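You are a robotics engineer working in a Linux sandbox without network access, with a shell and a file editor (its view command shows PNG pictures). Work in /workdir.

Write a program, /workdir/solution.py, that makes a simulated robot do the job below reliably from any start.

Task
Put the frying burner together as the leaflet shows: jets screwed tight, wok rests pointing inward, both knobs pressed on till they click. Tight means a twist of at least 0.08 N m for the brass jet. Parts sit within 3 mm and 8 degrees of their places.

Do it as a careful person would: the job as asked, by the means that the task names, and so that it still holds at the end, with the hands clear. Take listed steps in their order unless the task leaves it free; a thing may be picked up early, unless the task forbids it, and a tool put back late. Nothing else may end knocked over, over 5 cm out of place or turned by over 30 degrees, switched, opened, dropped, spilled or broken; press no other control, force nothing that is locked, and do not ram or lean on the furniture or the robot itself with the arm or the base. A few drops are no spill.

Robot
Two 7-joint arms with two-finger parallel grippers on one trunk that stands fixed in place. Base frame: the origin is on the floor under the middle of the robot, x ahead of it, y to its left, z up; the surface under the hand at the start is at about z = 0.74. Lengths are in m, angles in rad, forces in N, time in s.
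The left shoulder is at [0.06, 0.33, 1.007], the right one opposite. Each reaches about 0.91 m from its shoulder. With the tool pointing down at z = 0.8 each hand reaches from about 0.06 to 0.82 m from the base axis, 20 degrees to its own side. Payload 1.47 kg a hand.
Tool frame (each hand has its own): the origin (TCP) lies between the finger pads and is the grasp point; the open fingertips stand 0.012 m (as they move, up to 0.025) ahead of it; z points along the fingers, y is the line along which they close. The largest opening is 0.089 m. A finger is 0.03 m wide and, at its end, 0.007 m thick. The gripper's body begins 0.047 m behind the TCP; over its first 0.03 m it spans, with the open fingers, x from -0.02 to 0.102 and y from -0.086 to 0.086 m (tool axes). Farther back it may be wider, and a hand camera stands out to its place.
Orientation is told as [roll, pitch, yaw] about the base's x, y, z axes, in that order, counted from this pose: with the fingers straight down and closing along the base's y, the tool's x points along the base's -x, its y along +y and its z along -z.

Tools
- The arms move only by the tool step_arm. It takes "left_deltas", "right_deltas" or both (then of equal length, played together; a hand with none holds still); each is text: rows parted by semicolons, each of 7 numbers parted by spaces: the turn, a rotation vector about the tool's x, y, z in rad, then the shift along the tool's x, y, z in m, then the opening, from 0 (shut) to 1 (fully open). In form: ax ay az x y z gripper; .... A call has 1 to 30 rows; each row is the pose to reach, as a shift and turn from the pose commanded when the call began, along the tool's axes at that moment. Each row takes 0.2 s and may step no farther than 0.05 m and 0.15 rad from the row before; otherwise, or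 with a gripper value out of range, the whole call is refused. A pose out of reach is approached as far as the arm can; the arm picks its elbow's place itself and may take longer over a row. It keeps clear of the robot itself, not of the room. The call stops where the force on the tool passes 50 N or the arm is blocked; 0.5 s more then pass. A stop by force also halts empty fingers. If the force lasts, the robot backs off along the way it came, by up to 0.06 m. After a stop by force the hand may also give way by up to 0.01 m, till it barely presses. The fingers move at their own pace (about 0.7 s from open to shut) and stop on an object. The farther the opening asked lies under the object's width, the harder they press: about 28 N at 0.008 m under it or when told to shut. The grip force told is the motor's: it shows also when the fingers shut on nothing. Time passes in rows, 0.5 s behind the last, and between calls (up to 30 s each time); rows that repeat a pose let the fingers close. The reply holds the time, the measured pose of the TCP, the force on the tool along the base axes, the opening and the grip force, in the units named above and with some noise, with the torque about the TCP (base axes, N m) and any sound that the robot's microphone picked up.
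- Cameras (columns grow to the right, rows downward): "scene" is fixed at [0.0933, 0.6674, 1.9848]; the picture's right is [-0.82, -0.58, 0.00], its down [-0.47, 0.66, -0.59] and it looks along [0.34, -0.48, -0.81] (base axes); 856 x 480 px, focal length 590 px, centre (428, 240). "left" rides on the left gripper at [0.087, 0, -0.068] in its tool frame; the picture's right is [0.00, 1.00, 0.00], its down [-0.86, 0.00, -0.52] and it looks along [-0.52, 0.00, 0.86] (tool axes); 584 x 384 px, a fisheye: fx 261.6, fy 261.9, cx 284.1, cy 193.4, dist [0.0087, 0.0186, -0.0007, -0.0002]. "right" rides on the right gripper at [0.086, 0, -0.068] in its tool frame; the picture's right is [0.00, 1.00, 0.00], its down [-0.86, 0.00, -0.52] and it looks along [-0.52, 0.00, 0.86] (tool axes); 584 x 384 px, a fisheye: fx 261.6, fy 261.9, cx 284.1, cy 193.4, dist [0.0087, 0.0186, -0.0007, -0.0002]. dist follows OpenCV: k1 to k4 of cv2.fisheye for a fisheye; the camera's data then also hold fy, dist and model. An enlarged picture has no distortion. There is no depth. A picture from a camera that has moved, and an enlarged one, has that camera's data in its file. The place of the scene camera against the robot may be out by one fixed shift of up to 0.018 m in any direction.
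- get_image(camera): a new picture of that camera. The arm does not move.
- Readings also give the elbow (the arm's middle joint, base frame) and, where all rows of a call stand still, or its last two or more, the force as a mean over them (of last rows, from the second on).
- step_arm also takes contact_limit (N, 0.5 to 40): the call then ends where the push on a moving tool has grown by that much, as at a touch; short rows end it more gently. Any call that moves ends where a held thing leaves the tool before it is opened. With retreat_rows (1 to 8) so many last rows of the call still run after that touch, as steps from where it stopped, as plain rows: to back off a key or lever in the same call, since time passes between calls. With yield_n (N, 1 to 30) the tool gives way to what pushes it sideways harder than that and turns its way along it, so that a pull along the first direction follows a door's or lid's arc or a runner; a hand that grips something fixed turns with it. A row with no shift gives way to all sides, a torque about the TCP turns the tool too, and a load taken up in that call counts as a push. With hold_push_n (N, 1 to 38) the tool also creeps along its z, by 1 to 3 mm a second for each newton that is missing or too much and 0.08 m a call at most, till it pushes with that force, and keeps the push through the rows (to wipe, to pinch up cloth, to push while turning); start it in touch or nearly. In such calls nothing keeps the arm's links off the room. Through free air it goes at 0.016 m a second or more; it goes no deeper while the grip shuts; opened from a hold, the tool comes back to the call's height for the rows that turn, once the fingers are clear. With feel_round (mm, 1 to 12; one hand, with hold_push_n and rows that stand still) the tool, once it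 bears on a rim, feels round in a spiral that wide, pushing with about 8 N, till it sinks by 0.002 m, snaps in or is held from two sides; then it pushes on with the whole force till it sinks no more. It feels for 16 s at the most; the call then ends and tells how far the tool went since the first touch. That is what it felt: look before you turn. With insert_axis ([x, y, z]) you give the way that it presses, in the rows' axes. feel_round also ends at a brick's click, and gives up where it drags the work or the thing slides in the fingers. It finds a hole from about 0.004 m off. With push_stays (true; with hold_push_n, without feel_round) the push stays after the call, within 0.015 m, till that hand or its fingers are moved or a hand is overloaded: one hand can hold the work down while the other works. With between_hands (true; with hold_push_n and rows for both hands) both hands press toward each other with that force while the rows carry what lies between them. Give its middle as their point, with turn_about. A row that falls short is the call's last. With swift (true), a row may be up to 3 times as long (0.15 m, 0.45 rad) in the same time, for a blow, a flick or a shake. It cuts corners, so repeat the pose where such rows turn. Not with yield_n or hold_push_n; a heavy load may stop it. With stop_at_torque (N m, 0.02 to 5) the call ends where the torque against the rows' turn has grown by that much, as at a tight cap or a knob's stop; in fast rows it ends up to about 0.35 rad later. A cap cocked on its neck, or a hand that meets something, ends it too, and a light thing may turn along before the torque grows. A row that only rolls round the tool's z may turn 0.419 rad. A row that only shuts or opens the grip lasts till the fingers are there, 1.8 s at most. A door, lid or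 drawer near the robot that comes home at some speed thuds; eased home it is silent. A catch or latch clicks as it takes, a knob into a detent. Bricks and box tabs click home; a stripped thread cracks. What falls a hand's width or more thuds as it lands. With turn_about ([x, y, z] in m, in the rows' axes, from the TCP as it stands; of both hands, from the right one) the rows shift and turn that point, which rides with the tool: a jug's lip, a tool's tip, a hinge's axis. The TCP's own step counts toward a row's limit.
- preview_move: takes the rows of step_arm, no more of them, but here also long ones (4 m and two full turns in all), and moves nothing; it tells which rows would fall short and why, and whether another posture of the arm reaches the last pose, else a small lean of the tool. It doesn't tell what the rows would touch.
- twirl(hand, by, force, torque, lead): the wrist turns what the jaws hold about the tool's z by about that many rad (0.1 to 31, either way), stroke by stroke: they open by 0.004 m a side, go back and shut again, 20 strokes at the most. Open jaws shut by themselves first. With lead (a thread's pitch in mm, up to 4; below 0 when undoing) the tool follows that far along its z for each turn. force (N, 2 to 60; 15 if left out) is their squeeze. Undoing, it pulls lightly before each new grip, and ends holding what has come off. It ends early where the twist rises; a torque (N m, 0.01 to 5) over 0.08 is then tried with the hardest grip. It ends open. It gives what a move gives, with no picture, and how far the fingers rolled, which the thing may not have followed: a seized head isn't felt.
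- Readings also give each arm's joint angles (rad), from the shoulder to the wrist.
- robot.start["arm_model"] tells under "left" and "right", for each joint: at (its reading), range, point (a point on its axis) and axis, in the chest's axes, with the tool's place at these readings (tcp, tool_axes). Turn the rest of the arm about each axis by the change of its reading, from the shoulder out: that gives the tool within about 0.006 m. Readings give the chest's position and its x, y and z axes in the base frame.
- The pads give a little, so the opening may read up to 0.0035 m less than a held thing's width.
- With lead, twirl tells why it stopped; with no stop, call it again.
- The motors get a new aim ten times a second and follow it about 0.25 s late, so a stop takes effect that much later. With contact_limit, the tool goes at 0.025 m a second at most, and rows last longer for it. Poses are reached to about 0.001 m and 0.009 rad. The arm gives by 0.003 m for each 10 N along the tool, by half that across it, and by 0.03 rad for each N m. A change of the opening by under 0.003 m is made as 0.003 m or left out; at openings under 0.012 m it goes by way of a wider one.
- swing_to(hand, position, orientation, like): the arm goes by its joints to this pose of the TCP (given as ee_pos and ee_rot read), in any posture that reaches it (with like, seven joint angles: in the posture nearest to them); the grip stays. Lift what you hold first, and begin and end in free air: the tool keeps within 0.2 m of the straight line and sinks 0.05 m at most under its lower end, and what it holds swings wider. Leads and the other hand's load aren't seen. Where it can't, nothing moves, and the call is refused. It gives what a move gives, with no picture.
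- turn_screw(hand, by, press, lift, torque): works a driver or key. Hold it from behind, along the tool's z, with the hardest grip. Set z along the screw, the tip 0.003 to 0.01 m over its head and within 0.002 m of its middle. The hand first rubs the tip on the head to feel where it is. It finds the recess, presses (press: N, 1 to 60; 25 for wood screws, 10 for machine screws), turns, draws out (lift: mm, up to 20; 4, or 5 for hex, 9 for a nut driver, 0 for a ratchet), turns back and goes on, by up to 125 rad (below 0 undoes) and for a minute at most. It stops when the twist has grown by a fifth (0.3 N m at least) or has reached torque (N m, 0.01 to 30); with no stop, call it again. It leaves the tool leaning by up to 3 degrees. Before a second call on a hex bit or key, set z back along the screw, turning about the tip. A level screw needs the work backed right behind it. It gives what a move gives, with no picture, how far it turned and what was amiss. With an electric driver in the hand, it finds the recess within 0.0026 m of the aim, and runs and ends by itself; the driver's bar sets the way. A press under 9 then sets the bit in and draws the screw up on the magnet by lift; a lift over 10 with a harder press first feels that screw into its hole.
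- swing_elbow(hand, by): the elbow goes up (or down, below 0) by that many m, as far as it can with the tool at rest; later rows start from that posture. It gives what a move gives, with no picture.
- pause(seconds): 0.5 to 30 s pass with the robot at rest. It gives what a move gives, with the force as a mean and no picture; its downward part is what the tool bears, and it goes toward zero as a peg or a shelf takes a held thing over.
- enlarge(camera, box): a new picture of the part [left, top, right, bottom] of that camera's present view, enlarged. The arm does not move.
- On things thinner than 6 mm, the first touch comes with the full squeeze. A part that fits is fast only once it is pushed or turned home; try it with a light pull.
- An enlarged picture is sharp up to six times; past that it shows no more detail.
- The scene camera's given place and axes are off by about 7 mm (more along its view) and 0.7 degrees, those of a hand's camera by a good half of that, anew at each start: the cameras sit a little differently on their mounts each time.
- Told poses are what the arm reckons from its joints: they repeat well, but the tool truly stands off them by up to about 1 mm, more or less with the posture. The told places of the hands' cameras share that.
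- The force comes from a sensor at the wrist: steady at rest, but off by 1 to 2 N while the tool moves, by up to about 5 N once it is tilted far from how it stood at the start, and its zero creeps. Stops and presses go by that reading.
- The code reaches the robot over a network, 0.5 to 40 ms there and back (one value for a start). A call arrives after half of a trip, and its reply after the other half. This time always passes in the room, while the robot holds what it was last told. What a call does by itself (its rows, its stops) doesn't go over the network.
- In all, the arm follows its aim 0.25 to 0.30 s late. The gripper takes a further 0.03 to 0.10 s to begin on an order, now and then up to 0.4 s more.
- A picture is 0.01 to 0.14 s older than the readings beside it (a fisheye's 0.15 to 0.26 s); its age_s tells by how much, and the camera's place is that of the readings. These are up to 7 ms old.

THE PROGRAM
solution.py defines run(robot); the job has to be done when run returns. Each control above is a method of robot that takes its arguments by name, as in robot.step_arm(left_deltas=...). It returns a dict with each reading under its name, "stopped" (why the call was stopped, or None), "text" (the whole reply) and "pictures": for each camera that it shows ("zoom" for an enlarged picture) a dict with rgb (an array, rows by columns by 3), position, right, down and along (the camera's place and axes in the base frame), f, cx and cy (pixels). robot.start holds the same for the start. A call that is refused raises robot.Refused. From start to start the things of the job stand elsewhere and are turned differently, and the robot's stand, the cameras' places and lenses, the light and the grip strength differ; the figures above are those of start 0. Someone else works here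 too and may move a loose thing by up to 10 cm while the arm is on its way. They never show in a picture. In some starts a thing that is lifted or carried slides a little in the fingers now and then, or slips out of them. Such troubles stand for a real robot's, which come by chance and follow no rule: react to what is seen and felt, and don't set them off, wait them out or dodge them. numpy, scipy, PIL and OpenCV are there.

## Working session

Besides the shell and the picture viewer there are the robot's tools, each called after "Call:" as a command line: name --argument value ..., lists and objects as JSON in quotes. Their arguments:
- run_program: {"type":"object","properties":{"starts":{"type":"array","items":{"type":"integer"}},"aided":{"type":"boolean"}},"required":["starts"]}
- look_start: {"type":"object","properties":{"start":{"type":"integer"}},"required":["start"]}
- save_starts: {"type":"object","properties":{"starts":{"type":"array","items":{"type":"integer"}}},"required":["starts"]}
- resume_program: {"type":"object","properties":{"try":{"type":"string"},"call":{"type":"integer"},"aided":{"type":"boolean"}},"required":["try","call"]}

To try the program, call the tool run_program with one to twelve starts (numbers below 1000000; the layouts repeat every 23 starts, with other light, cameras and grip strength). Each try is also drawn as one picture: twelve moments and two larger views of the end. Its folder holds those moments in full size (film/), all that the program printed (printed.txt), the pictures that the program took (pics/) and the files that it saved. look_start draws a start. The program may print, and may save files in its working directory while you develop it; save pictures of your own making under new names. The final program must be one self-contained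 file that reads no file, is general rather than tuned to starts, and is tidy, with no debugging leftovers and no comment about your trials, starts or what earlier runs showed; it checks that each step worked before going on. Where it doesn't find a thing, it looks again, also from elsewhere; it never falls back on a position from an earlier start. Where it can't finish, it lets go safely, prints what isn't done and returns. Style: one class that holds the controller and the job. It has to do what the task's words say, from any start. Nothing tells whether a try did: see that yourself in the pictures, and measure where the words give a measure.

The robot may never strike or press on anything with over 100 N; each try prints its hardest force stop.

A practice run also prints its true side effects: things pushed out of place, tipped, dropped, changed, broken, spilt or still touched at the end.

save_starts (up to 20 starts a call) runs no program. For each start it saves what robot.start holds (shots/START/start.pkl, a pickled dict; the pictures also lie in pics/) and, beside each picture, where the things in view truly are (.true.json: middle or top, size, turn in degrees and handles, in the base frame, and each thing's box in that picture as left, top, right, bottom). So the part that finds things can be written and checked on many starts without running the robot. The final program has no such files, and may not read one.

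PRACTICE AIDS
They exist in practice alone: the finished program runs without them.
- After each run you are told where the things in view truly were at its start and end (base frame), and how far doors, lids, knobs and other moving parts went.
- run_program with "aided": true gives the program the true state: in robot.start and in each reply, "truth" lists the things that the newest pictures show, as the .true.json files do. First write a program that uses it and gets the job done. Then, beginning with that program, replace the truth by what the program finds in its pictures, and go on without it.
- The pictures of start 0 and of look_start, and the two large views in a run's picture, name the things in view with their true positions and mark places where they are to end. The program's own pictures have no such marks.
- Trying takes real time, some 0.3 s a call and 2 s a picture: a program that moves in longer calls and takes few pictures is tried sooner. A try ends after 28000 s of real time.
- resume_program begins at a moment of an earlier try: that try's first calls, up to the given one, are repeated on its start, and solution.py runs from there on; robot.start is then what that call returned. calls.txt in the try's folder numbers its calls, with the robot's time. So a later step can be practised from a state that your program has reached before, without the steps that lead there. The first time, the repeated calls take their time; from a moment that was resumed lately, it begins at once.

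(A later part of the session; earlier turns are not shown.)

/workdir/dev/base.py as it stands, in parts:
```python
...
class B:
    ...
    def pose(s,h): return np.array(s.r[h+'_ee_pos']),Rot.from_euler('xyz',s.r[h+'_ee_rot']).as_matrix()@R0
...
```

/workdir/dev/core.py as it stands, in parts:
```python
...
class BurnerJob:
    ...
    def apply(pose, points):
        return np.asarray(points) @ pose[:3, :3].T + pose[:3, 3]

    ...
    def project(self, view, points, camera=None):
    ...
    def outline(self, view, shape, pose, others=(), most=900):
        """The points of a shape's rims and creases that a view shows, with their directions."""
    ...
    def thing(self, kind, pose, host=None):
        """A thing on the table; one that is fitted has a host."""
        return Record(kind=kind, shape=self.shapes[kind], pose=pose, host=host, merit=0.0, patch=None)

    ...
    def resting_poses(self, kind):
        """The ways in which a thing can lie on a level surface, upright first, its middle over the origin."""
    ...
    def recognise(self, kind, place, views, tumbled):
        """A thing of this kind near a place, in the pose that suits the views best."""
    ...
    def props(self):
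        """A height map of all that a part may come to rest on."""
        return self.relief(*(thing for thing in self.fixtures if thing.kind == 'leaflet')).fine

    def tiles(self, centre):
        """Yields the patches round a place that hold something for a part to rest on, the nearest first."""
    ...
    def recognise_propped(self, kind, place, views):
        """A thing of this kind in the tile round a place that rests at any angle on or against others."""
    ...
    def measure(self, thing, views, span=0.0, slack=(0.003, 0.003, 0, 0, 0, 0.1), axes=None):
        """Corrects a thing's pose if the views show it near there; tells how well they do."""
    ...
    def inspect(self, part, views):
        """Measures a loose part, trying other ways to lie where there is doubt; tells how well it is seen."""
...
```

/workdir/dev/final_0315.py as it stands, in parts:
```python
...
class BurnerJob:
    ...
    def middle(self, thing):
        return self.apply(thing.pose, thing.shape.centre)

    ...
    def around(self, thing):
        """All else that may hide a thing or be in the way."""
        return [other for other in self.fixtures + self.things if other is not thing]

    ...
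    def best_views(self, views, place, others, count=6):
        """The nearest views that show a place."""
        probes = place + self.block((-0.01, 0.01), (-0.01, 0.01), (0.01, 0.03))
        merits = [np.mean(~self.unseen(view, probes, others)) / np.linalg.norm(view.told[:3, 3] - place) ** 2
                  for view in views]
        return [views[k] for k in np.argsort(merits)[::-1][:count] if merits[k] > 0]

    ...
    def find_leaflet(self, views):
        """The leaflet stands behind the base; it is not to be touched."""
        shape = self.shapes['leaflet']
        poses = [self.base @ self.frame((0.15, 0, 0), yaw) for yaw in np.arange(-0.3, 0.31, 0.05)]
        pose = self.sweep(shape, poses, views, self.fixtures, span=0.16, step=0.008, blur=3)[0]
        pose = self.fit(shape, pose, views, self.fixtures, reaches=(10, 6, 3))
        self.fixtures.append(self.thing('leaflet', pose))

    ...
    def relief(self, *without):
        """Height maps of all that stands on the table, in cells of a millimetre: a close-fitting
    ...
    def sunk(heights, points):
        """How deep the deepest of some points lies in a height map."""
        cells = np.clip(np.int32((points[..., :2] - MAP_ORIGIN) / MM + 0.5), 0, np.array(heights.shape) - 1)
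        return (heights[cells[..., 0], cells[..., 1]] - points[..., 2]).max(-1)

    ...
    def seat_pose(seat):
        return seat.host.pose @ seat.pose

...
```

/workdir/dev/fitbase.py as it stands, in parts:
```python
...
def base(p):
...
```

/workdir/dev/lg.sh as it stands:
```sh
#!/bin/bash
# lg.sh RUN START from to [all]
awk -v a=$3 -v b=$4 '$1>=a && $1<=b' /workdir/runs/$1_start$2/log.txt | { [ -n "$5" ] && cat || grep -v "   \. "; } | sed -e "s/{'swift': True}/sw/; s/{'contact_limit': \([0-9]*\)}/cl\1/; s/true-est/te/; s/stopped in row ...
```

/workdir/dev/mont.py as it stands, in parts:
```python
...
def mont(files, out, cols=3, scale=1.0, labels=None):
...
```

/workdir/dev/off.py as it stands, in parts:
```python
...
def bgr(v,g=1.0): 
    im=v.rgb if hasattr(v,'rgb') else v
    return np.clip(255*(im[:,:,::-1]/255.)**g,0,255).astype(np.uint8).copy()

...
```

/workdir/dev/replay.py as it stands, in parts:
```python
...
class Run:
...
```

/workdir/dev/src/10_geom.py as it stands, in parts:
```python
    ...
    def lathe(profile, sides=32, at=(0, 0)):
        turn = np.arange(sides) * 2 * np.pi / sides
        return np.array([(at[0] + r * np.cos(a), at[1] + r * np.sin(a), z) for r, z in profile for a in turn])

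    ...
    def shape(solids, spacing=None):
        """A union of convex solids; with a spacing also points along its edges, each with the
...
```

View /tmp/a.png

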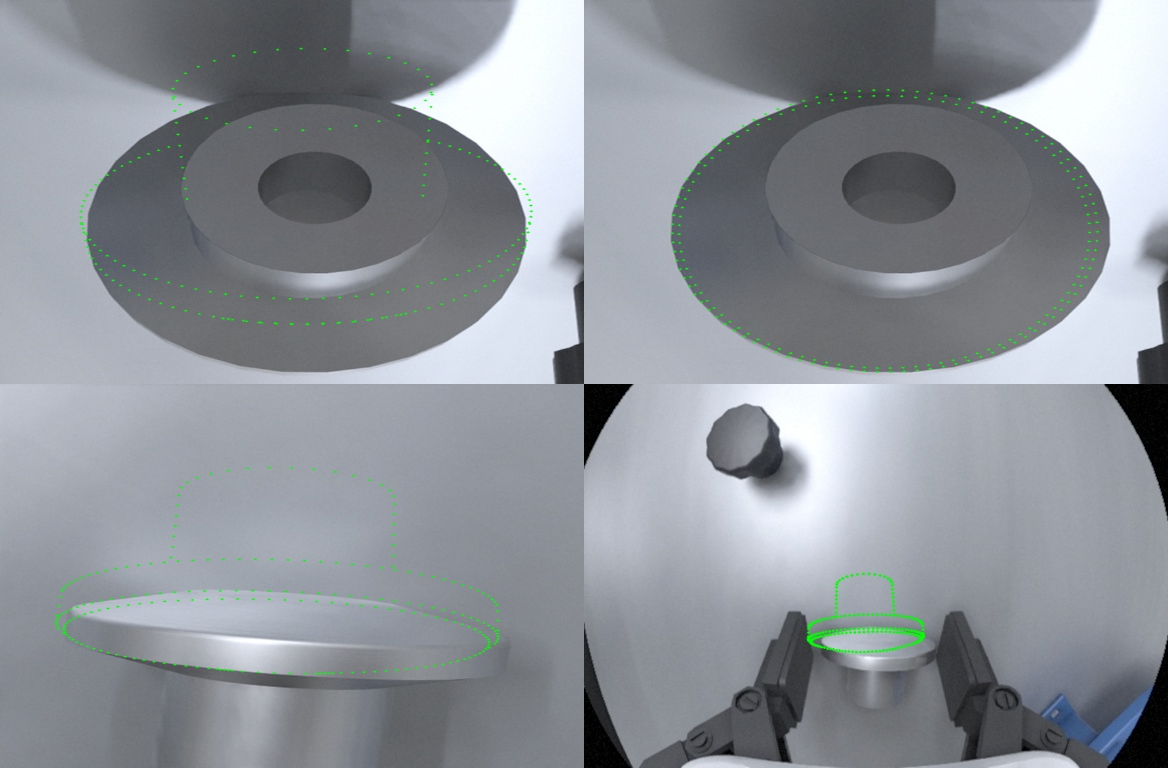

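```bash
cd /workdir/dev && sed -n 60,112p src/10_geom.py; cat > t_rim.py <<'E'
from replay import *
r=Run('025',8); j=r.j
def model(rim):
    return j.shape([j.lathe([(13,0),(13,22)]), j.lathe(rim,48)],2)
import inspect
src=inspect.getsource(j.make_shapes); print([l for l in src.split('\n') if 'lathe' in l][:3])
E
python3 t_rim.py; grep -n "spreader" ../runs/025_start8/log.txt | grep fit | head -8; grep -n "spreader" ../runs/025_start1/log.txt | grep fit | cut -c1-110 | tail -n 12
```

```text
        return np.array([(x, y, z) for x, z in outline for y in (-half, half)], float)

    @staticmethod
    def shape(solids, spacing=None):
        """A union of convex solids; with a spacing also points along its edges, each with the
        edge's direction and the normals of the two faces that meet there."""
        solids = [np.asarray(s, float) * MM for s in solids]
        hulls = [ConvexHull(s) for s in solids]
        planes = [np.unique(h.equations.round(7), axis=0) for h in hulls]
        middles = np.array([s.mean(0) for s in solids])
        radii = np.array([np.linalg.norm(s - m, axis=1).max() for s, m in zip(solids, middles)])
        shape = Record(solids=solids, planes=planes, middles=middles, radii=radii, corners=np.vstack(solids))
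        shape.centre = np.average(middles, axis=0, weights=[h.volume for h in hulls])
        if spacing:
            rows = []
            for k, (solid, hull) in enumerate(zip(solids, hulls)):
                normals = hull.equations[:, :3]
                for i, side in product(range(len(normals)), range(3)):
                    j = hull.neighbors[i, side]
                    if j > i and normals[i] @ normals[j] < 0.9999:
                        a, b = solid[np.delete(hull.simplices[i], side)]
                        length = np.linalg.norm(b - a)
                        count = max(1, round(length / (spacing * MM)))
                        rows += [[k, *(a + t * (b - a)), *((b - a) / length), *normals[i], *normals[j]]
                                 for t in (np.arange(count) + 0.5) / count]
            rows = np.array(rows)
            for k, p in enumerate(planes):
                rows = rows[(rows[:, 0] == k) | ((rows[:, 1:4] @ p[:, :3].T + p[:, 3]).max(1) > 1e-5)]
            shape.points, shape.tangents, shape.face_a, shape.face_b = np.split(rows[:, 1:], 4, axis=1)
        return shape

    def make_shapes(self):
        lathe, tube, block, slab, corner = self.lathe, self.tube, self.block, self.slab, 1 / np.cos(np.pi / 6)
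        base = [lathe([(126.8, 40), (126.8, 49), (125.8, 50)], 96), *tube(61.9, 66.5, 49, 56, 48),
                lathe([(12 * corner, 49), (12 * corner, 69.3), (10.7 * corner, 71.5)], 6),
                block((-181.2, -130), (-51, 51), (0, 36))]
        base += [lathe([(3.9, 35), (3.9, 52.6), (2.8, 54)], 24, np.array(at) / MM) for at in STEMS.values()]
        feet = [block((-168, -144), (-80, -50), (0, 24)), block((-181, -130), (-51, 51), (0, 36))]
        for quarter in range(4):
            turn = self.frame(yaw=np.pi / 4 + quarter * np.pi / 2)
            feet += [self.apply(turn, solid) for solid in (block((100, 143), (-13.5, 13.5), (0, 6.5)),
                                                           block((126, 139), (-6.5, 6.5), (0, 11)),
                                                           block((100, 120), (-10, 10), (0, 45)))]
            for sign, (half, span, axes) in product((1, -1), ((16.5, 11.5, [0, 1, 2]), (11.5, 20.7, [1, 0, 2]))):
                wall = [(half, 49), (half + 4.2, 49), (half + 4.2, 62), (half + 1.5, 62), (half, 60.5)]
                wall = slab([(sign * x, z) for x, z in wall], span)[:, axes]
                base.append(self.apply(turn, wall + (SOCKET_CIRCLE / MM, 0, 0)))
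        stud = lathe([(4, -1), (4, 10.5), (3, 12)], 24)
        studs = [stud + at for at in lathe([(STUD_CIRCLE / MM, 14)], 6)]
        nozzle = [lathe([(8, 13), (8, 25.8), (6.2, 31)]), lathe([(3.6, 30), (3.6, 31.1)], 24)]
        knob = self.shape([lathe([(12, 0), (12, 21)]), lathe([(17, 20), (17, 30.5), (15.6, 32)])], 1.5)
        return {
            'base': self.shape(base, 4),
['        lathe, tube, block, slab, corner = self.lathe, self.tube, self.block, self.slab, 1 / np.cos(np.pi / 6)', '        base = [lathe([(126.8, 40), (126.8, 49), (125.8, 50)], 96), *tube(61.9, 66.5, 49, 56, 48),', '                lathe([(12 * corner, 49), (12 * corner, 69.3), (10.7 * corner, 71.5)], 6),']
445: 676.5   fit094 spreader 0.74 moved 0.5 1.3 0.0 0.0 0.0 -0.4 true-est -0 0 0 tilt 0
448: 680.5   fit095 spreader 0.68 moved 0.2 0.5 0.0 0.0 0.0 0.5 true-est -0 -0 0 tilt 0
451: 683.4   fit096 spreader 0.58 moved 0.1 -0.6 0.0 0.0 0.0 0.2 true-est -0 -0 0 tilt 0
465: 718.4   fit098 spreader 0.35 moved -1.5 1.7 0.0 0.0 0.0 -0.2 true-est 0 0 2 tilt 172
466: 718.4   fit099 spreader 0.53 moved -0.2 0.1 0.0 0.0 0.0 -0.1 true-est -2 2 2 tilt 172
469: 722.9   fit100 spreader 0.63 moved -1.7 1.3 0.0 0.0 -0.0 -0.1 true-est -0 2 1 tilt 176
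472: 725.2   fit101 spreader 0.27 moved 1.9 -0.6 0.0 0.0 -0.0 -0.0 true-est 0 2 2 tilt 174
479: 737.8   fit102 spreader 0.27 moved -1.7 -5.6 0.0 -0.0 0.0 1.4 true-est -0 3 6 tilt 98
431: 584.6   fit082 spreader 0.51 moved -0.3 0.4 0.0 0.0 0.0 0.2 true-est -0 0 0 tilt 0
434: 587.1   fit083 spreader 0.38 moved 0.5 -0.5 0.0 0.0 0.0 -0.1 true-est -0 0 0 tilt 0
452: 607.1   fit090 spreader 0.06 moved -0.0 -0.3 0.2 -0.1 -0.0 0.3 true-est -35 22 -22 tilt 0
457: 627.6   fit091 spreader 0.89 moved -0.2 0.0 0.0 -0.0 -0.0 0.5 true-est -0 1 -0 tilt 0
460: 631.6   fit092 spreader 0.78 moved 0.1 -0.1 0.0 0.0 0.0 0.1 true-est -0 1 -0 tilt 0
463: 634.4   fit093 spreader 0.67 moved 0.1 0.3 0.0 0.0 0.0 0.5 true-est -0 0 -0 tilt 1
466: 639.5   fit094 spreader* 0.54 moved 0.2 -0.6 -0.0 0.1 0.3 -0.1 true-est -1 0 -0 tilt 0
467: 639.5   fit095 spreader* 0.46 moved -0.1 -0.5 2.6 -0.5 1.4 0.1 true-est -1 0 0 tilt 0
468: 639.5   fit096 spreader* 0.15 moved 0.1 0.1 0.4 -0.1 0.1 0.1 true-est -0 -0 5 tilt 0
469: 639.5   fit097 spreader* 0.16 moved 0.1 -0.4 1.7 -0.1 0.2 -0.0 true-est -0 0 7 tilt 0
470: 639.5   fit098 spreader* 0.53 moved 2.1 -0.6 0.9 0.3 -2.3 0.2 true-est 1 0 1 tilt 0
481: 646.9   fit101 spreader 0.79 moved 0.1 -0.2 0.4 -0.4 -0.1 0.4 true-est -1 0 -0 tilt 0
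```

```bash
cd /workdir/dev && cat > t_rim.py <<'E'
from replay import *
r=Run('025',8); j=r.j; j.fixtures.append(j.thing('feet',j.base))
def model(rim):
    return j.shape([j.lathe([(13,0),(13,22)]), j.lathe(rim,48)],2)
M={'old':[(25,21),(25,26),(24,27),(15,29.2),(4,30.2)],
   'a':[(25,21),(24.3,26),(23.5,27),(15,29.2),(4,30.2)],
   'b':[(25.2,21),(24.4,26.5),(15,29.2),(4,30.2)],
   'c':[(25,21),(24.2,26.6),(15,29.2),(4,30.2)],
   'd':[(25,21.5),(24.3,26.5),(15,29.2),(4,30.2)],}
old=model(M['old'])
ims=[]
for name,rim in M.items():
    sh=j.shapes['spreader']=model(rim); row=[]
    print(name,[(round(float(np.degrees(np.arccos(p[2,2]))))) for p in j.resting_poses('spreader')],end=' ')
    for t,w,place in ((676.5,.06,(.5156,.19)),(683.4,.05,(.5156,.19)),(737.8,.057,(.443,.134)),(747.2,.0605,(.443,.134)),(759.1,.0605,(.443,.134))):
        h,views=r.views(t-.5,w)
        f=j.recognise('spreader',np.array([*place,j.table]),views[:1],True)
        m=j.measure(f,views); row.append((round(f.merit,2),round(m,2),round(float(np.degrees(np.arccos(min(1,f.pose[2,2])))))))
        if name=='c':
            v=views[-1]; im=bgr(v,.7).copy()
            for u in j.project(v,j.apply(f.pose,j.outline(v,f.shape,f.pose)[0])): cv2.circle(im,(int(u[0]*16),int(u[1]*16)),14,(0,255,0),-1,cv2.LINE_AA,4)
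            ims.append(cv2.resize(im,(584,384)))
    print([(float(a),float(b),c) for a,b,c in row])
cv2.imwrite('/tmp/a.png',np.vstack([np.hstack(ims[1:3]),np.hstack(ims[3:5])]))
E
python3 t_rim.py
```

```text
old [0, 60, 180] [(0.61, 0.74, 0), (0.37, 0.6, 0), (0.73, 0.68, 60), (0.64, 0.65, 60), (0.32, 0.33, 60)]
a [0, 60, 98, 180] [(0.5, 0.59, 60), (0.32, 0.28, 0), (0.57, 0.58, 60), (0.64, 0.54, 60), (0.55, 0.65, 98)]
b [0, 60, 98, 180] [(0.59, 0.63, 0), (0.46, 0.65, 0), (0.8, 0.72, 60), (0.67, 0.61, 60), (0.58, 0.65, 98)]
c [0, 60, 98, 180] [(0.58, 0.61, 0), (0.46, 0.55, 0), (0.7, 0.58, 60), (0.65, 0.6, 60), (0.38, 0.46, 98)]
d [0, 61, 98, 180] [(0.59, 0.66, 0), (0.45, 0.57, 0), (0.7, 0.57, 61), (0.64, 0.56, 61), (0.6, 0.65, 98)]
```

View /tmp/a.png

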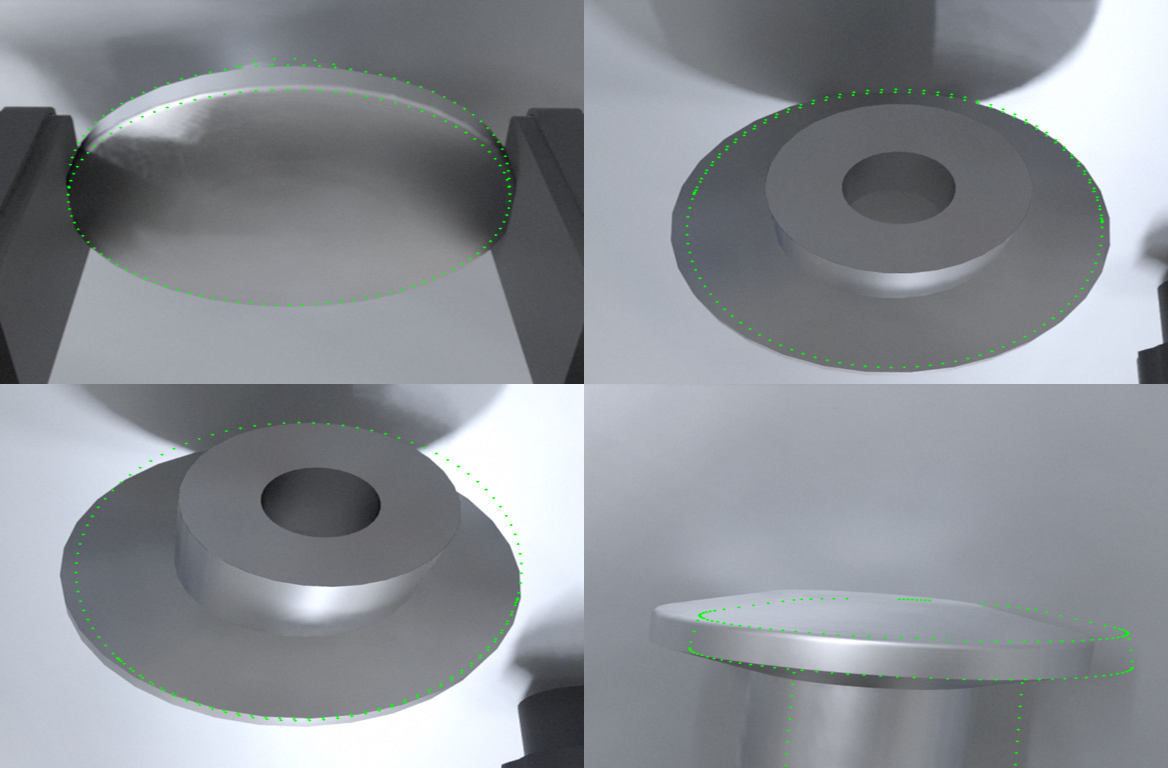

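```bash
cd /workdir && W=175 dev/lg.sh 025 0 811 853 all | tail -n 12; W=175 dev/lg.sh 025 0 1361 1407 all | tail -n 11;  for s in 2 6 7 10; do echo "=== $s"; grep -E "TEST drop|things|FILLED|plan |SETBACK|put down" runs/025_start$s/log.txt | sed -E 's/(things [0-9]+).*; /\1 /; s/  */ /g' | cut -c1-130 | grep -B2 -A2 DRAG | tail -n 22; done
```

```text
 811.6 things 17 rack 0.63 0.524 -0.257 0.740; red knob 0.79 0.425 0.004 0.740; black knob 0.77 0.513 0.252 0.740; jet 0.60 0.368 -0.177 0.740; jet 0.61 0.744 -0.210 0.740; je
 811.6 plan rest left slideDRAG makeshift 5.09 tilts 34 34 w 0 gaps 0.005 0.005 [806.3 80.1 785.7] [788.8 110.4 785.7]
 838.4 . l 11 sw [805.7 78.3 867.3] F [0.2, -0.2, 0.3] Tz 0 w 0.0097 j3 -0.211 
 841.5 . l 12 cl8 [806.6 79.7 811.9] F [0.3, -0.1, -0.1] Tz -0.01 w 0.0097 j3 -0.22 
 842.5 fit128 rest 0.43 moved 0.1 -0.3 0.0 -0.0 0.0 0.3 te 0 0 0 tilt 94
 844.6 . l 2 [806.3 79.4 811.7] F [0.3, -0.2, 0.0] Tz -0.01 w 0 j3 -0.215 
 847.2 . l 10 cl5 [806.5 79.7 783.7] F [-0.1, -0.4, 1.3] Tz -0.02 w 0 j3 -0.22 stop 10 : TOUCH
 849.8 . l 10 cl12 [788.7 110.3 782.4] F [0.5, -0.2, 0.1] Tz -0.01 w 0 j3 -0.223 
 851.2 . l 4 [788.5 109.9 817.4] F [0.1, -0.3, -0.1] Tz 0 w 0 j3 -0.216 
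 852.2 fit129 rest 0.11 moved 1.1 -3.2 0.0 0.0 0.0 -3.0 te 13 -27 0 tilt 94
 852.2 put down rest 0.1148 [795.0 62.0 752.0] -0.07623
 852.2 SETBACK the rest did not stay where it was put
1393.5 . r 6 sw [534.7 -11.1 888.1] F [-0.1, -0.8, -0.6] Tz 0.01 w 0.0104 j3 -0.201 
1394.9 . r 4 cl8 [534.2 -11.1 868.2] F [0.1, -0.9, -0.6] Tz 0 w 0.0104 j3 -0.195 
1395.9 fit189 rest 0.56 moved -0.6 0.4 0.0 0.0 0.0 -0.6 te 1 -1 1 tilt 109
1395.9 fit190 rest 0.26 moved -0.7 0.1 0.0 0.0 -0.0 -0.7 te -12 9 9 tilt 109
1398.3 . r 2 [534.4 -11.1 868.4] F [0.0, -0.7, -0.5] Tz 0.01 w 0 j3 -0.195 
1401.0 . r 10 cl5 [533.5 -10.8 834.9] F [-0.3, -1.2, -0.1] Tz 0 w 0 j3 -0.188 stop 10 : TOUCH
1403.5 . r 10 cl12 [499.6 -19.6 834.2] F [0.0, -0.7, -0.6] Tz 0 w 0 j3 -0.188 
1404.9 . r 4 [500.3 -19.7 869.4] F [-0.1, -0.7, -0.9] Tz 0 w 0 j3 -0.192 
1406.0 fit191 rest 0.10 moved -8.0 -2.6 0.0 0.0 0.0 -0.0 te 43 11 44 tilt 109
1406.0 put down rest 0.09515 [524.6 2.9 752.0] -0.07623
1406.0 SETBACK the rest did not stay where it was put
=== 2
 770.6 SETBACK the rest has slipped out of the fingers
 793.0 things 17 rest 0.43 0.837 -0.051 0.759 LYING
 793.0 plan rest right slideDRAG makeshift 4.739 tilts 34 34 w 0 gaps 0.005 0.005 [825.7 -78.7 802.8] [801.0 -103.5 802.8]
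 836.1 SETBACK the rest is not felt where it seems to be
 907.9 things 17 rest 0.35 0.839 -0.051 0.759 LYING
 907.9 plan rest right slideDRAG makeshift 9.473 tilts 34 34 w 0 gaps 0.0028 0.005 [824.6 -78.9 798.8] [799.8 -103.7 798.8]
=== 6
 650.4 SETBACK the rest has slipped out of the fingers
 666.9 things 17 rest 0.56 0.715 -0.002 0.824 LYING
 666.9 plan rest right slideDRAG makeshift 1.329 tilts 17 17 w 0 gaps 0.005 0.005 [721.0 -41.6 866.2] [751.3 -59.1 866.2]
 710.6 put down rest 0 [724.8 -6.5 751.3] -0.07623
 710.6 SETBACK the rest did not stay where it was put
 724.7 things 17 rest 0.39 0.714 -0.002 0.831 LYING
 724.7 plan rest right slideDRAG makeshift 1.659 tilts 17 17 w 0 gaps 0.005 0.005 [726.6 -36.9 874.9] [756.9 -54.4 874.9]
 768.9 put down rest 0 [745.8 -20.5 751.3] -0.07623
 768.9 SETBACK the rest did not stay where it was put
 782.3 things 17 rest 0.34 0.714 -0.002 0.833 LYING
 782.3 plan rest right slideDRAG makeshift 1.686 tilts 17 17 w 0 gaps 0.005 0.005 [727.7 -39.8 876.1] [758.0 -57.3 876.1]
 815.8 SETBACK the rest is not where it was
 892.2 things 17 rest 0.40 0.714 -0.004 0.827 LYING
 892.2 plan rest right slideDRAG makeshift 2.068 tilts 17 17 w 0 gaps 0.005 0.005 [725.1 -36.2 872.6] [755.4 -53.7 872.6]
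=== 7
 277.9 put down jet 0 [581.7 50.2 751.1] -0.131
 277.9 SETBACK the jet did not stay where it was put
--
 811.0 SETBACK the spreader has slipped out of the fingers
 824.1 things 17 spreader 0.39 0.791 0.072 0.743 LYING
 824.1 plan spreader left slideDRAG makeshift 3.132 tilts 34 34 w 0 gaps 0.0028 0.005 [805.0 71.1 809.3] [796.0 37.3 809.3]
 862.0 SETBACK the spreader is not where it was
 935.9 things 17 spreader 0.48 0.606 -0.052 0.751 LYING
 935.9 plan rest right relay 0.3411 tilts 0 0 w 0.0118 gaps 0.005 0.005 [655.9 -76.5 818.1] [390.9 -38.1 818.1]
 980.3 put down rest 0.7393 [390.7 -36.7 739.8] 1
 980.3 plan spreader right slideDRAG makeshift 0.05677 tilts 0 0 w 0 gaps 0.005 0.005 [623.3 -55.0 813.2] [623.3 -90.0 813.2]
 994.7 put down spreader 0.3233 [611.2 -87.0 751.1] 0.4977
 994.7 plan spreader left relay 3.377 tilts 5 36 w 0.05 gaps 0.005 0.005 [619.8 -78.8 779.5] [612.1 -86.7 773.3]
1012.3 SETBACK the spreader is not where it was
1034.3 things 17 spreader 0.42 0.609 -0.057 0.751 LYING
1034.3 plan spreader right slideDRAG makeshift 0.01067 tilts 0 0 w 0 gaps 0.005 0.005 [624.4 -65.0 813.2] [633.5 -98.8 813.2]
1077.0 put down spreader 0.0281 [618.5 -91.2 751.1] 0.4977
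1077.0 SETBACK the spreader did not stay where it was put
1091.5 things 17 spreader 0.41 0.610 -0.058 0.751 LYING
1091.5 plan spreader right slideDRAG makeshift 0.03445 tilts 0 0 w 0 gaps 0.005 0.005 [625.3 -65.6 813.2] [634.3 -99.4 813.2]
1135.8 put down spreader 0.3005 [635.0 -80.1 739.8] 1
1135.8 plan spreader right 0.2854 tilts 10 10 w 0.05 gaps 0.005 0.005 [633.6 -82.5 779.0] [662.1 78.1 873.0]
=== 10
 453.7 put down rest 0.762 [360.1 34.4 739.9] 1
 453.7 plan jet right relay makeshift 1.036 tilts 15 0 w 0.03415 gaps 0.005 0.005 [623.9 -102.4 823.6] [400.5 -175.7 773.6]
 459.3 plan jet right slideDRAG makeshift 0.009464 tilts 0 0 w 0 gaps 0.005 0.005 [626.5 -99.1 832.1] [644.0 -129.4 832.1]
 473.2 put down jet 0 [651.1 -116.6 748.5] -0.02118
 473.2 SETBACK the jet did not stay where it was put
```

```bash
cd /workdir && awk '$2>840 && $2<852' runs/025_start0/calls.txt | cut -c1-100; cat > solution.py <<'E'
import numpy as np
from scipy.spatial.transform import Rotation
def run(robot):
    s = robot.start
    hand = 'left'
    R = Rotation.from_euler('xyz', s[hand + '_ee_rot']).as_matrix() @ np.diag([-1., 1, -1])
    def show(r):
        print(r['t'], r['stopped'], r[hand + '_ee_pos'], r[hand + '_contact_force'], [(t['centre'], t.get('tilt')) for t in r.get('truth') or [] if t['name'] == 'wok rest'])
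    def rows(way, n, first=0):
        return ';'.join('0 0 0 %.5f %.5f %.5f 0' % tuple(R.T @ np.array(way) * k / n) for k in [0] * first + list(range(1, n + 1)))
    show(robot.get_image(camera=hand))
    show(robot.step_arm(left_deltas=rows((-0.0175, 0.0303, 0), 10, 4), hold_push_n=8))
    show(robot.step_arm(left_deltas=rows((0, 0, 0.035), 4)))
    show(robot.get_image(camera=hand))
E
```

```text
604 841.5 s step_arm
605 842.5 s pause
606 842.6 s get_image
607 842.6 s enlarge
608 844.6 s step_arm
609 847.2 s step_arm
610 849.8 s step_arm
611 851.2 s step_arm
```

Call:
resume_program --try "025_start0" --call 609 --aided true

```text
start 0: the program crashed; ended at 847 s after 1 calls; force stops 0; side effects: burner rest3 is still touched; picture: runs/026_start0/film.png
truly, at the start (base frame, m): fibre seal middle [0.519, 0.186, 0.744], turned -91.0 degrees; burner head middle [0.643, 0.168, 0.766], turned -56.0 degrees; flame spreader middle [0.445, 0.173, 0.755], turned -84.0 degrees; wind shield middle [0.601, 0.407, 0.76], turned -17.0 degrees; wok rest middle [0.394, -0.277, 0.781], turned -72.0 degrees; wok rest middle [0.64, -0.226, 0.781], turned -86.0 degrees; wok rest middle [0.811, -0.35, 0.781], turned 18.0 degrees; wok rest middle [0.515, -0.427, 0.781], turned -148.0 degrees; brass jet middle [0.724, -0.251, 0.755], turned 45.0 degrees; brass jet middle [0.722, -0.481, 0.755], turned -43.0 degrees; brass jet middle [0.368, -0.177, 0.755], turned -176.0 degrees; brass jet middle [0.469, -0.354, 0.748], turned -13.0 degrees; brass jet middle [0.744, -0.209, 0.755], turned -112.0 degrees; brass jet middle [0.365, -0.385, 0.755], turned 6.0 degrees; red valve knob middle [0.425, 0.005, 0.756], turned -73.0 degrees; black valve knob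 middle [0.513, 0.252, 0.756], turned 85.0 degrees
truly, at the end (base frame, m): burner head middle [0.665, -0.02, 0.824], turned -85.0 degrees; flame spreader middle [0.665, -0.02, 0.849], turned -132.0 degrees; wind shield middle [0.665, -0.02, 0.81], turned -48.0 degrees; wok rest middle [0.394, -0.277, 0.781], turned -72.0 degrees; wok rest middle [0.64, -0.226, 0.781], turned -86.0 degrees; wok rest middle [0.81, 0.073, 0.749], turned -161.0 degrees; wok rest middle [0.515, -0.427, 0.781], turned -148.0 degrees; brass jet middle [0.701, -0.037, 0.828], turned 115.0 degrees; brass jet middle [0.632, -0.043, 0.828], turned 129.0 degrees; brass jet middle [0.368, -0.177, 0.755], turned -176.0 degrees; brass jet middle [0.469, -0.354, 0.748], turned -13.0 degrees; brass jet middle [0.744, -0.209, 0.755], turned -112.0 degrees; brass jet middle [0.365, -0.385, 0.755], turned 6.0 degrees; black valve knob middle [0.513, 0.252, 0.756], turned 85.0 degrees; leaflet middle [0.923, -0.024, 0.873], turned -96.0 degrees; jet rack middle [0.525, -0.254, 0.748], turned -95.0 degrees
Traceback (most recent call last):
  File "solution.py", line 11, in run
    show(robot.get_image(camera=hand))
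    ~~~~^^^^^^^^^^^^^^^^^^^^^^^^^^^^^^
  File "solution.py", line 8, in show
    print(r['t'], r['stopped'], r[hand + '_ee_pos'], r[hand + '_contact_force'], [(t['centre'], t.get('tilt')) for t in r.get('truth') or [] if t['name'] == 'wok rest'])
          ~^^^^^
KeyError: 't'
```

```bash
cd /workdir && sed -i "s/print(r\['t'\], r\['stopped'\], r\[hand + '_ee_pos'\], r\[hand + '_contact_force'\],/print(r.get('t'), r.get('stopped'), r.get(hand + '_ee_pos'), r.get(hand + '_contact_force'),/; s/if t\['name'\] == 'wok rest'/if t['name'] == 'wok rest' and t['centre'][1] > 0/" solution.py && cat solution.py | tail -n 9
```

```text
    R = Rotation.from_euler('xyz', s[hand + '_ee_rot']).as_matrix() @ np.diag([-1., 1, -1])
    def show(r):
        print(r.get('t'), r.get('stopped'), r.get(hand + '_ee_pos'), r.get(hand + '_contact_force'), [(t['centre'], t.get('tilt')) for t in r.get('truth') or [] if t['name'] == 'wok rest' and t['centre'][1] > 0])
    def rows(way, n, first=0):
        return ';'.join('0 0 0 %.5f %.5f %.5f 0' % tuple(R.T @ np.array(way) * k / n) for k in [0] * first + list(range(1, n + 1)))
    show(robot.get_image(camera=hand))
    show(robot.step_arm(left_deltas=rows((-0.0175, 0.0303, 0), 10, 4), hold_push_n=8))
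    show(robot.step_arm(left_deltas=rows((0, 0, 0.035), 4)))
    show(robot.get_image(camera=hand))
```

Call:
resume_program --try "025_start0" --call 609 --aided true

```text
start 0: the program ran to its end; ended at 852 s after 4 calls; force stops 0; side effects: none; picture: runs/027_start0/film.png
truly, at the start (base frame, m): fibre seal middle [0.519, 0.186, 0.744], turned -91.0 degrees; burner head middle [0.643, 0.168, 0.766], turned -56.0 degrees; flame spreader middle [0.445, 0.173, 0.755], turned -84.0 degrees; wind shield middle [0.601, 0.407, 0.76], turned -17.0 degrees; wok rest middle [0.394, -0.277, 0.781], turned -72.0 degrees; wok rest middle [0.64, -0.226, 0.781], turned -86.0 degrees; wok rest middle [0.811, -0.35, 0.781], turned 18.0 degrees; wok rest middle [0.515, -0.427, 0.781], turned -148.0 degrees; brass jet middle [0.724, -0.251, 0.755], turned 45.0 degrees; brass jet middle [0.722, -0.481, 0.755], turned -43.0 degrees; brass jet middle [0.368, -0.177, 0.755], turned -176.0 degrees; brass jet middle [0.469, -0.354, 0.748], turned -13.0 degrees; brass jet middle [0.744, -0.209, 0.755], turned -112.0 degrees; brass jet middle [0.365, -0.385, 0.755], turned 6.0 degrees; red valve knob middle [0.425, 0.005, 0.756], turned -73.0 degrees; black valve knob middle [0.513, 0.252, 0.756], turned 85.0 degrees
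truly, at the end (base frame, m): burner head middle [0.665, -0.02, 0.824], turned -85.0 degrees; flame spreader middle [0.665, -0.02, 0.849], turned -132.0 degrees; wind shield middle [0.665, -0.02, 0.81], turned -48.0 degrees; wok rest middle [0.394, -0.277, 0.781], turned -72.0 degrees; wok rest middle [0.64, -0.226, 0.781], turned -86.0 degrees; wok rest middle [0.801, 0.102, 0.749], turned -161.0 degrees; wok rest middle [0.515, -0.427, 0.781], turned -148.0 degrees; brass jet middle [0.701, -0.037, 0.828], turned 115.0 degrees; brass jet middle [0.632, -0.043, 0.828], turned 129.0 degrees; brass jet middle [0.368, -0.177, 0.755], turned -176.0 degrees; brass jet middle [0.469, -0.354, 0.748], turned -13.0 degrees; brass jet middle [0.744, -0.209, 0.755], turned -112.0 degrees; brass jet middle [0.365, -0.385, 0.755], turned 6.0 degrees; black valve knob middle [0.513, 0.252, 0.756], turned 85.0 degrees; leaflet middle [0.923, -0.024, 0.873], turned -96.0 degrees; jet rack middle [0.525, -0.254, 0.748], turned -95.0 degrees
None None None None [([0.81, 0.073, 0.749], 94)]
850.7 None [0.802, 0.1064, 0.7831] [2.9, -2.4, 10.7] [([0.805, 0.099, 0.749], 95)]
852.0 None [0.7973, 0.1099, 0.8055] [0.4, -0.2, -0.1] [([0.801, 0.102, 0.749], 94)]
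None None None None [([0.801, 0.102, 0.749], 94)]
```

```bash
cd /workdir && sed -i "s/hold_push_n=8))/hold_push_n=7, insert_axis=np.round(R.T @ (0, 0, -1), 4).tolist()))/; s/r.get('stopped'),/r.get('stopped'), [l for l in r['text'].split('\\\\n') if not l.startswith(('left_', 'right_', 't:', 'chest', 'truth'))],/" solution.py && cat solution.py | tail -n 9
```

```text
    R = Rotation.from_euler('xyz', s[hand + '_ee_rot']).as_matrix() @ np.diag([-1., 1, -1])
    def show(r):
        print(r.get('t'), r.get('stopped'), [l for l in r['text'].split('\n') if not l.startswith(('left_', 'right_', 't:', 'chest', 'truth'))], r.get(hand + '_ee_pos'), r.get(hand + '_contact_force'), [(t['centre'], t.get('tilt')) for t in r.get('truth') or [] if t['name'] == 'wok rest' and t['centre'][1] > 0])
    def rows(way, n, first=0):
        return ';'.join('0 0 0 %.5f %.5f %.5f 0' % tuple(R.T @ np.array(way) * k / n) for k in [0] * first + list(range(1, n + 1)))
    show(robot.get_image(camera=hand))
    show(robot.step_arm(left_deltas=rows((-0.0175, 0.0303, 0), 10, 4), hold_push_n=7, insert_axis=np.round(R.T @ (0, 0, -1), 4).tolist()))
    show(robot.step_arm(left_deltas=rows((0, 0, 0.035), 4)))
    show(robot.get_image(camera=hand))
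```

Call:
resume_program --try "025_start0" --call 609 --aided true

```text
start 0: the program ran to its end; ended at 852 s after 4 calls; force stops 0; side effects: none; picture: runs/028_start0/film.png
truly, at the start (base frame, m): fibre seal middle [0.519, 0.186, 0.744], turned -91.0 degrees; burner head middle [0.643, 0.168, 0.766], turned -56.0 degrees; flame spreader middle [0.445, 0.173, 0.755], turned -84.0 degrees; wind shield middle [0.601, 0.407, 0.76], turned -17.0 degrees; wok rest middle [0.394, -0.277, 0.781], turned -72.0 degrees; wok rest middle [0.64, -0.226, 0.781], turned -86.0 degrees; wok rest middle [0.811, -0.35, 0.781], turned 18.0 degrees; wok rest middle [0.515, -0.427, 0.781], turned -148.0 degrees; brass jet middle [0.724, -0.251, 0.755], turned 45.0 degrees; brass jet middle [0.722, -0.481, 0.755], turned -43.0 degrees; brass jet middle [0.368, -0.177, 0.755], turned -176.0 degrees; brass jet middle [0.469, -0.354, 0.748], turned -13.0 degrees; brass jet middle [0.744, -0.209, 0.755], turned -112.0 degrees; brass jet middle [0.365, -0.385, 0.755], turned 6.0 degrees; red valve knob middle [0.425, 0.005, 0.756], turned -73.0 degrees; black valve knob middle [0.513, 0.252, 0.756], turned 85.0 degrees
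truly, at the end (base frame, m): burner head middle [0.665, -0.02, 0.824], turned -85.0 degrees; flame spreader middle [0.665, -0.02, 0.849], turned -132.0 degrees; wind shield middle [0.665, -0.02, 0.81], turned -48.0 degrees; wok rest middle [0.394, -0.277, 0.781], turned -72.0 degrees; wok rest middle [0.64, -0.226, 0.781], turned -86.0 degrees; wok rest middle [0.793, 0.101, 0.749], turned -161.0 degrees; wok rest middle [0.515, -0.427, 0.781], turned -148.0 degrees; brass jet middle [0.701, -0.037, 0.828], turned 115.0 degrees; brass jet middle [0.632, -0.043, 0.828], turned 129.0 degrees; brass jet middle [0.368, -0.177, 0.755], turned -176.0 degrees; brass jet middle [0.469, -0.354, 0.748], turned -13.0 degrees; brass jet middle [0.744, -0.209, 0.755], turned -112.0 degrees; brass jet middle [0.365, -0.385, 0.755], turned 6.0 degrees; black valve knob middle [0.513, 0.252, 0.756], turned 85.0 degrees; leaflet middle [0.923, -0.024, 0.873], turned -96.0 degrees; jet rack middle [0.525, -0.254, 0.748], turned -95.0 degrees
None None ['taken'] None None [([0.81, 0.073, 0.749], 94)]
850.6 None ["left joints allow a turn about the tool's z of: [4.189, -3.316]"] [0.7913, 0.1057, 0.7833] [2.2, -2.9, 6.6] [([0.795, 0.099, 0.749], 95)]
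852.0 None ["left joints allow a turn about the tool's z of: [4.014, -3.142]"] [0.7883, 0.1102, 0.8102] [0.2, -0.3, -0.1] [([0.793, 0.101, 0.749], 94)]
None None ['taken'] None None [([0.793, 0.101, 0.749], 94)]
```

```bash
cd /workdir && python3 - <<'E'
s=open('solution.py').read()
a=s.index("    show(robot.step_arm(left_deltas=rows((-0.0175")
s=s[:a]+'''    down = np.round(R.T @ (0, 0, -1), 4).tolist()
    for more in (dict(contact_limit=15), dict(yield_n=12)):
        try:
            show(robot.step_arm(left_deltas=rows((-0.0175, 0.0303, 0), 10, 4), hold_push_n=7, insert_axis=down, **more))
            print('ran', more)
        except robot.Refused as e:
            print('refused', more, e)
    show(robot.step_arm(left_deltas=rows((0, 0, 0.035), 4)))
'''
open('solution.py','w').write(s)
E
```

```text
(no output)
```

Call:
resume_program --try "025_start0" --call 609 --aided true

```text
start 0: the program ran to its end; ended at 855 s after 4 calls; force stops 0; side effects: none; picture: runs/029_start0/film.png
truly, at the start (base frame, m): fibre seal middle [0.519, 0.186, 0.744], turned -91.0 degrees; burner head middle [0.643, 0.168, 0.766], turned -56.0 degrees; flame spreader middle [0.445, 0.173, 0.755], turned -84.0 degrees; wind shield middle [0.601, 0.407, 0.76], turned -17.0 degrees; wok rest middle [0.394, -0.277, 0.781], turned -72.0 degrees; wok rest middle [0.64, -0.226, 0.781], turned -86.0 degrees; wok rest middle [0.811, -0.35, 0.781], turned 18.0 degrees; wok rest middle [0.515, -0.427, 0.781], turned -148.0 degrees; brass jet middle [0.724, -0.251, 0.755], turned 45.0 degrees; brass jet middle [0.722, -0.481, 0.755], turned -43.0 degrees; brass jet middle [0.368, -0.177, 0.755], turned -176.0 degrees; brass jet middle [0.469, -0.354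, 0.748], turned -13.0 degrees; brass jet middle [0.744, -0.209, 0.755], turned -112.0 degrees; brass jet middle [0.365, -0.385, 0.755], turned 6.0 degrees; red valve knob middle [0.425, 0.005, 0.756], turned -73.0 degrees; black valve knob middle [0.513, 0.252, 0.756], turned 85.0 degrees
truly, at the end (base frame, m): burner head middle [0.665, -0.02, 0.824], turned -85.0 degrees; flame spreader middle [0.665, -0.02, 0.849], turned -132.0 degrees; wind shield middle [0.665, -0.02, 0.81], turned -48.0 degrees; wok rest middle [0.394, -0.277, 0.781], turned -72.0 degrees; wok rest middle [0.64, -0.226, 0.781], turned -86.0 degrees; wok rest middle [0.785, 0.118, 0.749], turned -156.0 degrees; wok rest middle [0.515, -0.427, 0.781], turned -148.0 degrees; brass jet middle [0.701, -0.037, 0.828], turned 115.0 degrees; brass jet middle [0.632, -0.043, 0.828], turned 129.0 degrees; brass jet middle [0.368, -0.177, 0.755], turned -176.0 degrees; brass jet middle [0.469, -0.354, 0.748], turned -13.0 degrees; brass jet middle [0.744, -0.209, 0.755], turned -112.0 degrees; brass jet middle [0.365, -0.385, 0.755], turned 6.0 degrees; black valve knob middle [0.513, 0.252, 0.756], turned 85.0 degrees; leaflet middle [0.923, -0.024, 0.873], turned -96.0 degrees; jet rack middle [0.525, -0.254, 0.748], turned -95.0 degrees
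None None ['taken'] None None [([0.81, 0.073, 0.749], 94)]
850.6 None ["left joints allow a turn about the tool's z of: [4.189, -3.316]"] [0.7913, 0.1057, 0.7833] [2.2, -2.9, 6.6] [([0.795, 0.099, 0.749], 95)]
ran {'contact_limit': 15}
854.0 None ["left joints allow a turn about the tool's z of: [4.189, -3.316]"] [0.7734, 0.1386, 0.7819] [1.1, -0.7, 6.8] [([0.786, 0.118, 0.749], 95)]
ran {'yield_n': 12}
855.4 None ["left joints allow a turn about the tool's z of: [4.189, -3.316]"] [0.7711, 0.1405, 0.8103] [0.3, -0.3, 0.2] [([0.785, 0.118, 0.749], 94)]
```

```bash
cd /workdir && cp dev/final_0315.py solution.py && cd dev && grep -n -A4 "'leaflet'" src/10_geom.py && cat > t_prop6.py <<'E'
from replay import *
import time
CASE={8:('spreader',783.6,886.2,(.814,-.12,.763)),7:('spreader',811,824.1,(.791,.072,.743)),2:('rest',770.6,793,(.837,-.051,.759)),0:('rest',795.2,811.6,(.812,.05,.752))}
ims=[]
for s in map(int,sys.argv[1:]):
    kind,t0,t1,at=CASE[s]; r=Run('025',s); j=r.j
    views=[r.views(t,.0887)[1][0] for t in r.T[(r.T>t0)&(r.T<=t1+.1)]]
    j.fixtures=[j.thing('base',j.base),j.thing('feet',j.base)]; j.find_leaflet(views)
    done=[l.split('FILLED')[1].split()[0] for l in r.lines if 'FILLED' in l and 'True' in l and float(l.split()[0])<t0]
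    for k in [0,1,3,7,8,9,10+s%2,12+s%2][:len(done)]:
        seat=j.seats[k]; seat.host=next(t for t in j.fixtures+j.things if t.kind==seat.on)
        seat.part=j.thing(seat.kind,j.seat_pose(seat),seat.host); j.things.append(seat.part)
    at=np.array(at); T=sorted(j.tiles(j.base[:3,3]),key=lambda p:np.linalg.norm((p-at)[:2]))[:4 if kind=='spreader' else 2]
    out=[j.recognise_propped(kind,p,views) for p in T]+[j.recognise(kind,np.r_[at[:2],j.table],views,True)]
    for f in out:
        V=j.best_views(views,j.middle(f)-(0,0,.015),j.around(None),4)
        seen=sum(len(j.outline(v,f.shape,f.pose,j.around(None))[0]) for v in V); full=sum(len(j.outline(v,f.shape,f.pose)[0]) for v in V)
        P=j.apply(f.pose,f.shape.points)
        print(s,kind,len(views),round(f.merit,2),(j.middle(f)*1000).round(),'tilt',round(np.degrees(np.arccos(f.pose[2,2]))),'sunk',round(1000*j.sunk(j.relief().fine,P)),round(1000*j.sunk(j.props(),P)),'seen',seen,full,flush=True)
    f=max(out,key=lambda f:f.merit)
    for v in j.best_views(views,j.middle(f)-(0,0,.015),j.around(None),2):
        im=bgr(v,.7).copy(); c=j.project(v,j.middle(f)[None])[0]
        im=cv2.resize(cv2.getRectSubPix(im,(130,100),(float(c[0]),float(c[1]))),None,fx=3,fy=3,interpolation=cv2.INTER_CUBIC)
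        for th,col in ((f,(0,255,0)),(j.fixtures[2],(0,0,255))):
          for u in (j.project(v,j.apply(th.pose,j.outline(v,th.shape,th.pose,j.around(th))[0]))-c+(65,50))*3: cv2.circle(im,(int(u[0]*16),int(u[1]*16)),12,col,-1,cv2.LINE_AA,4)
        ims.append(im)
mont(ims,'/tmp/a.png',4,1)
E
timeout 500 python3 t_prop6.py 8 7 2 0
```

```text
114:            'leaflet': self.shape([slab([(0, 0), (137, 259), (139, 258), (2, 0)], 211),
115-                                   block((2, 205), (-210, 210), (0, 1))], 10),
116-            'rack': self.shape([block((-73.7, 73.7), (-49, 49), (0, 7.5)),
117-                                *(lathe([(3, 7), (3, 17)], 4, at) for at in product((-50, 0, 50), (-25, 25)))], 3),
118-            'feet': self.shape(feet),
8 spreader 20 0.49 [ 815. -140.  761.] tilt 95 sunk 91 4 seen 421 952
8 spreader 20 0.29 [ 802. -100.  759.] tilt 134 sunk 59 3 seen 372 805
8 spreader 20 0.2 [ 730. -109.  822.] tilt 52 sunk 0 0 seen 865 865
8 spreader 20 0.17 [757. -67. 806.] tilt 57 sunk 12 12 seen 779 849
8 spreader 20 0.4 [ 809. -128.  761.] tilt 60 sunk 69 0 seen 236 792
7 spreader 4 0.43 [806.  57. 759.] tilt 51 sunk 43 43 seen 31 298
7 spreader 4 0.0 [784.  20. 760.] tilt 0 sunk 50 50 seen 105 491
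7 spreader 4 0.09 [719.  66. 827.] tilt 112 sunk 11 11 seen 659 734
7 spreader 4 0.0 [784. 140. 760.] tilt 0 sunk 50 50 seen 187 723
7 spreader 4 0.0 [791.  72. 760.] tilt 0 sunk 50 50 seen 0 0
2 rest 4 0.18 [840. -30. 782.] tilt 153 sunk 9 2 seen 420 516
2 rest 4 0.52 [840. -89. 759.] tilt 94 sunk 2 2 seen 608 742
2 rest 4 0.3 [819. -36. 750.] tilt 94 sunk 62 62 seen 88 275
0 rest 4 0.58 [804.  68. 748.] tilt 97 sunk 3 3 seen 818 882
0 rest 4 0.57 [804.  68. 748.] tilt 98 sunk 4 4 seen 818 882
0 rest 4 0.6 [804.  68. 749.] tilt 94 sunk 0 0 seen 837 901
```

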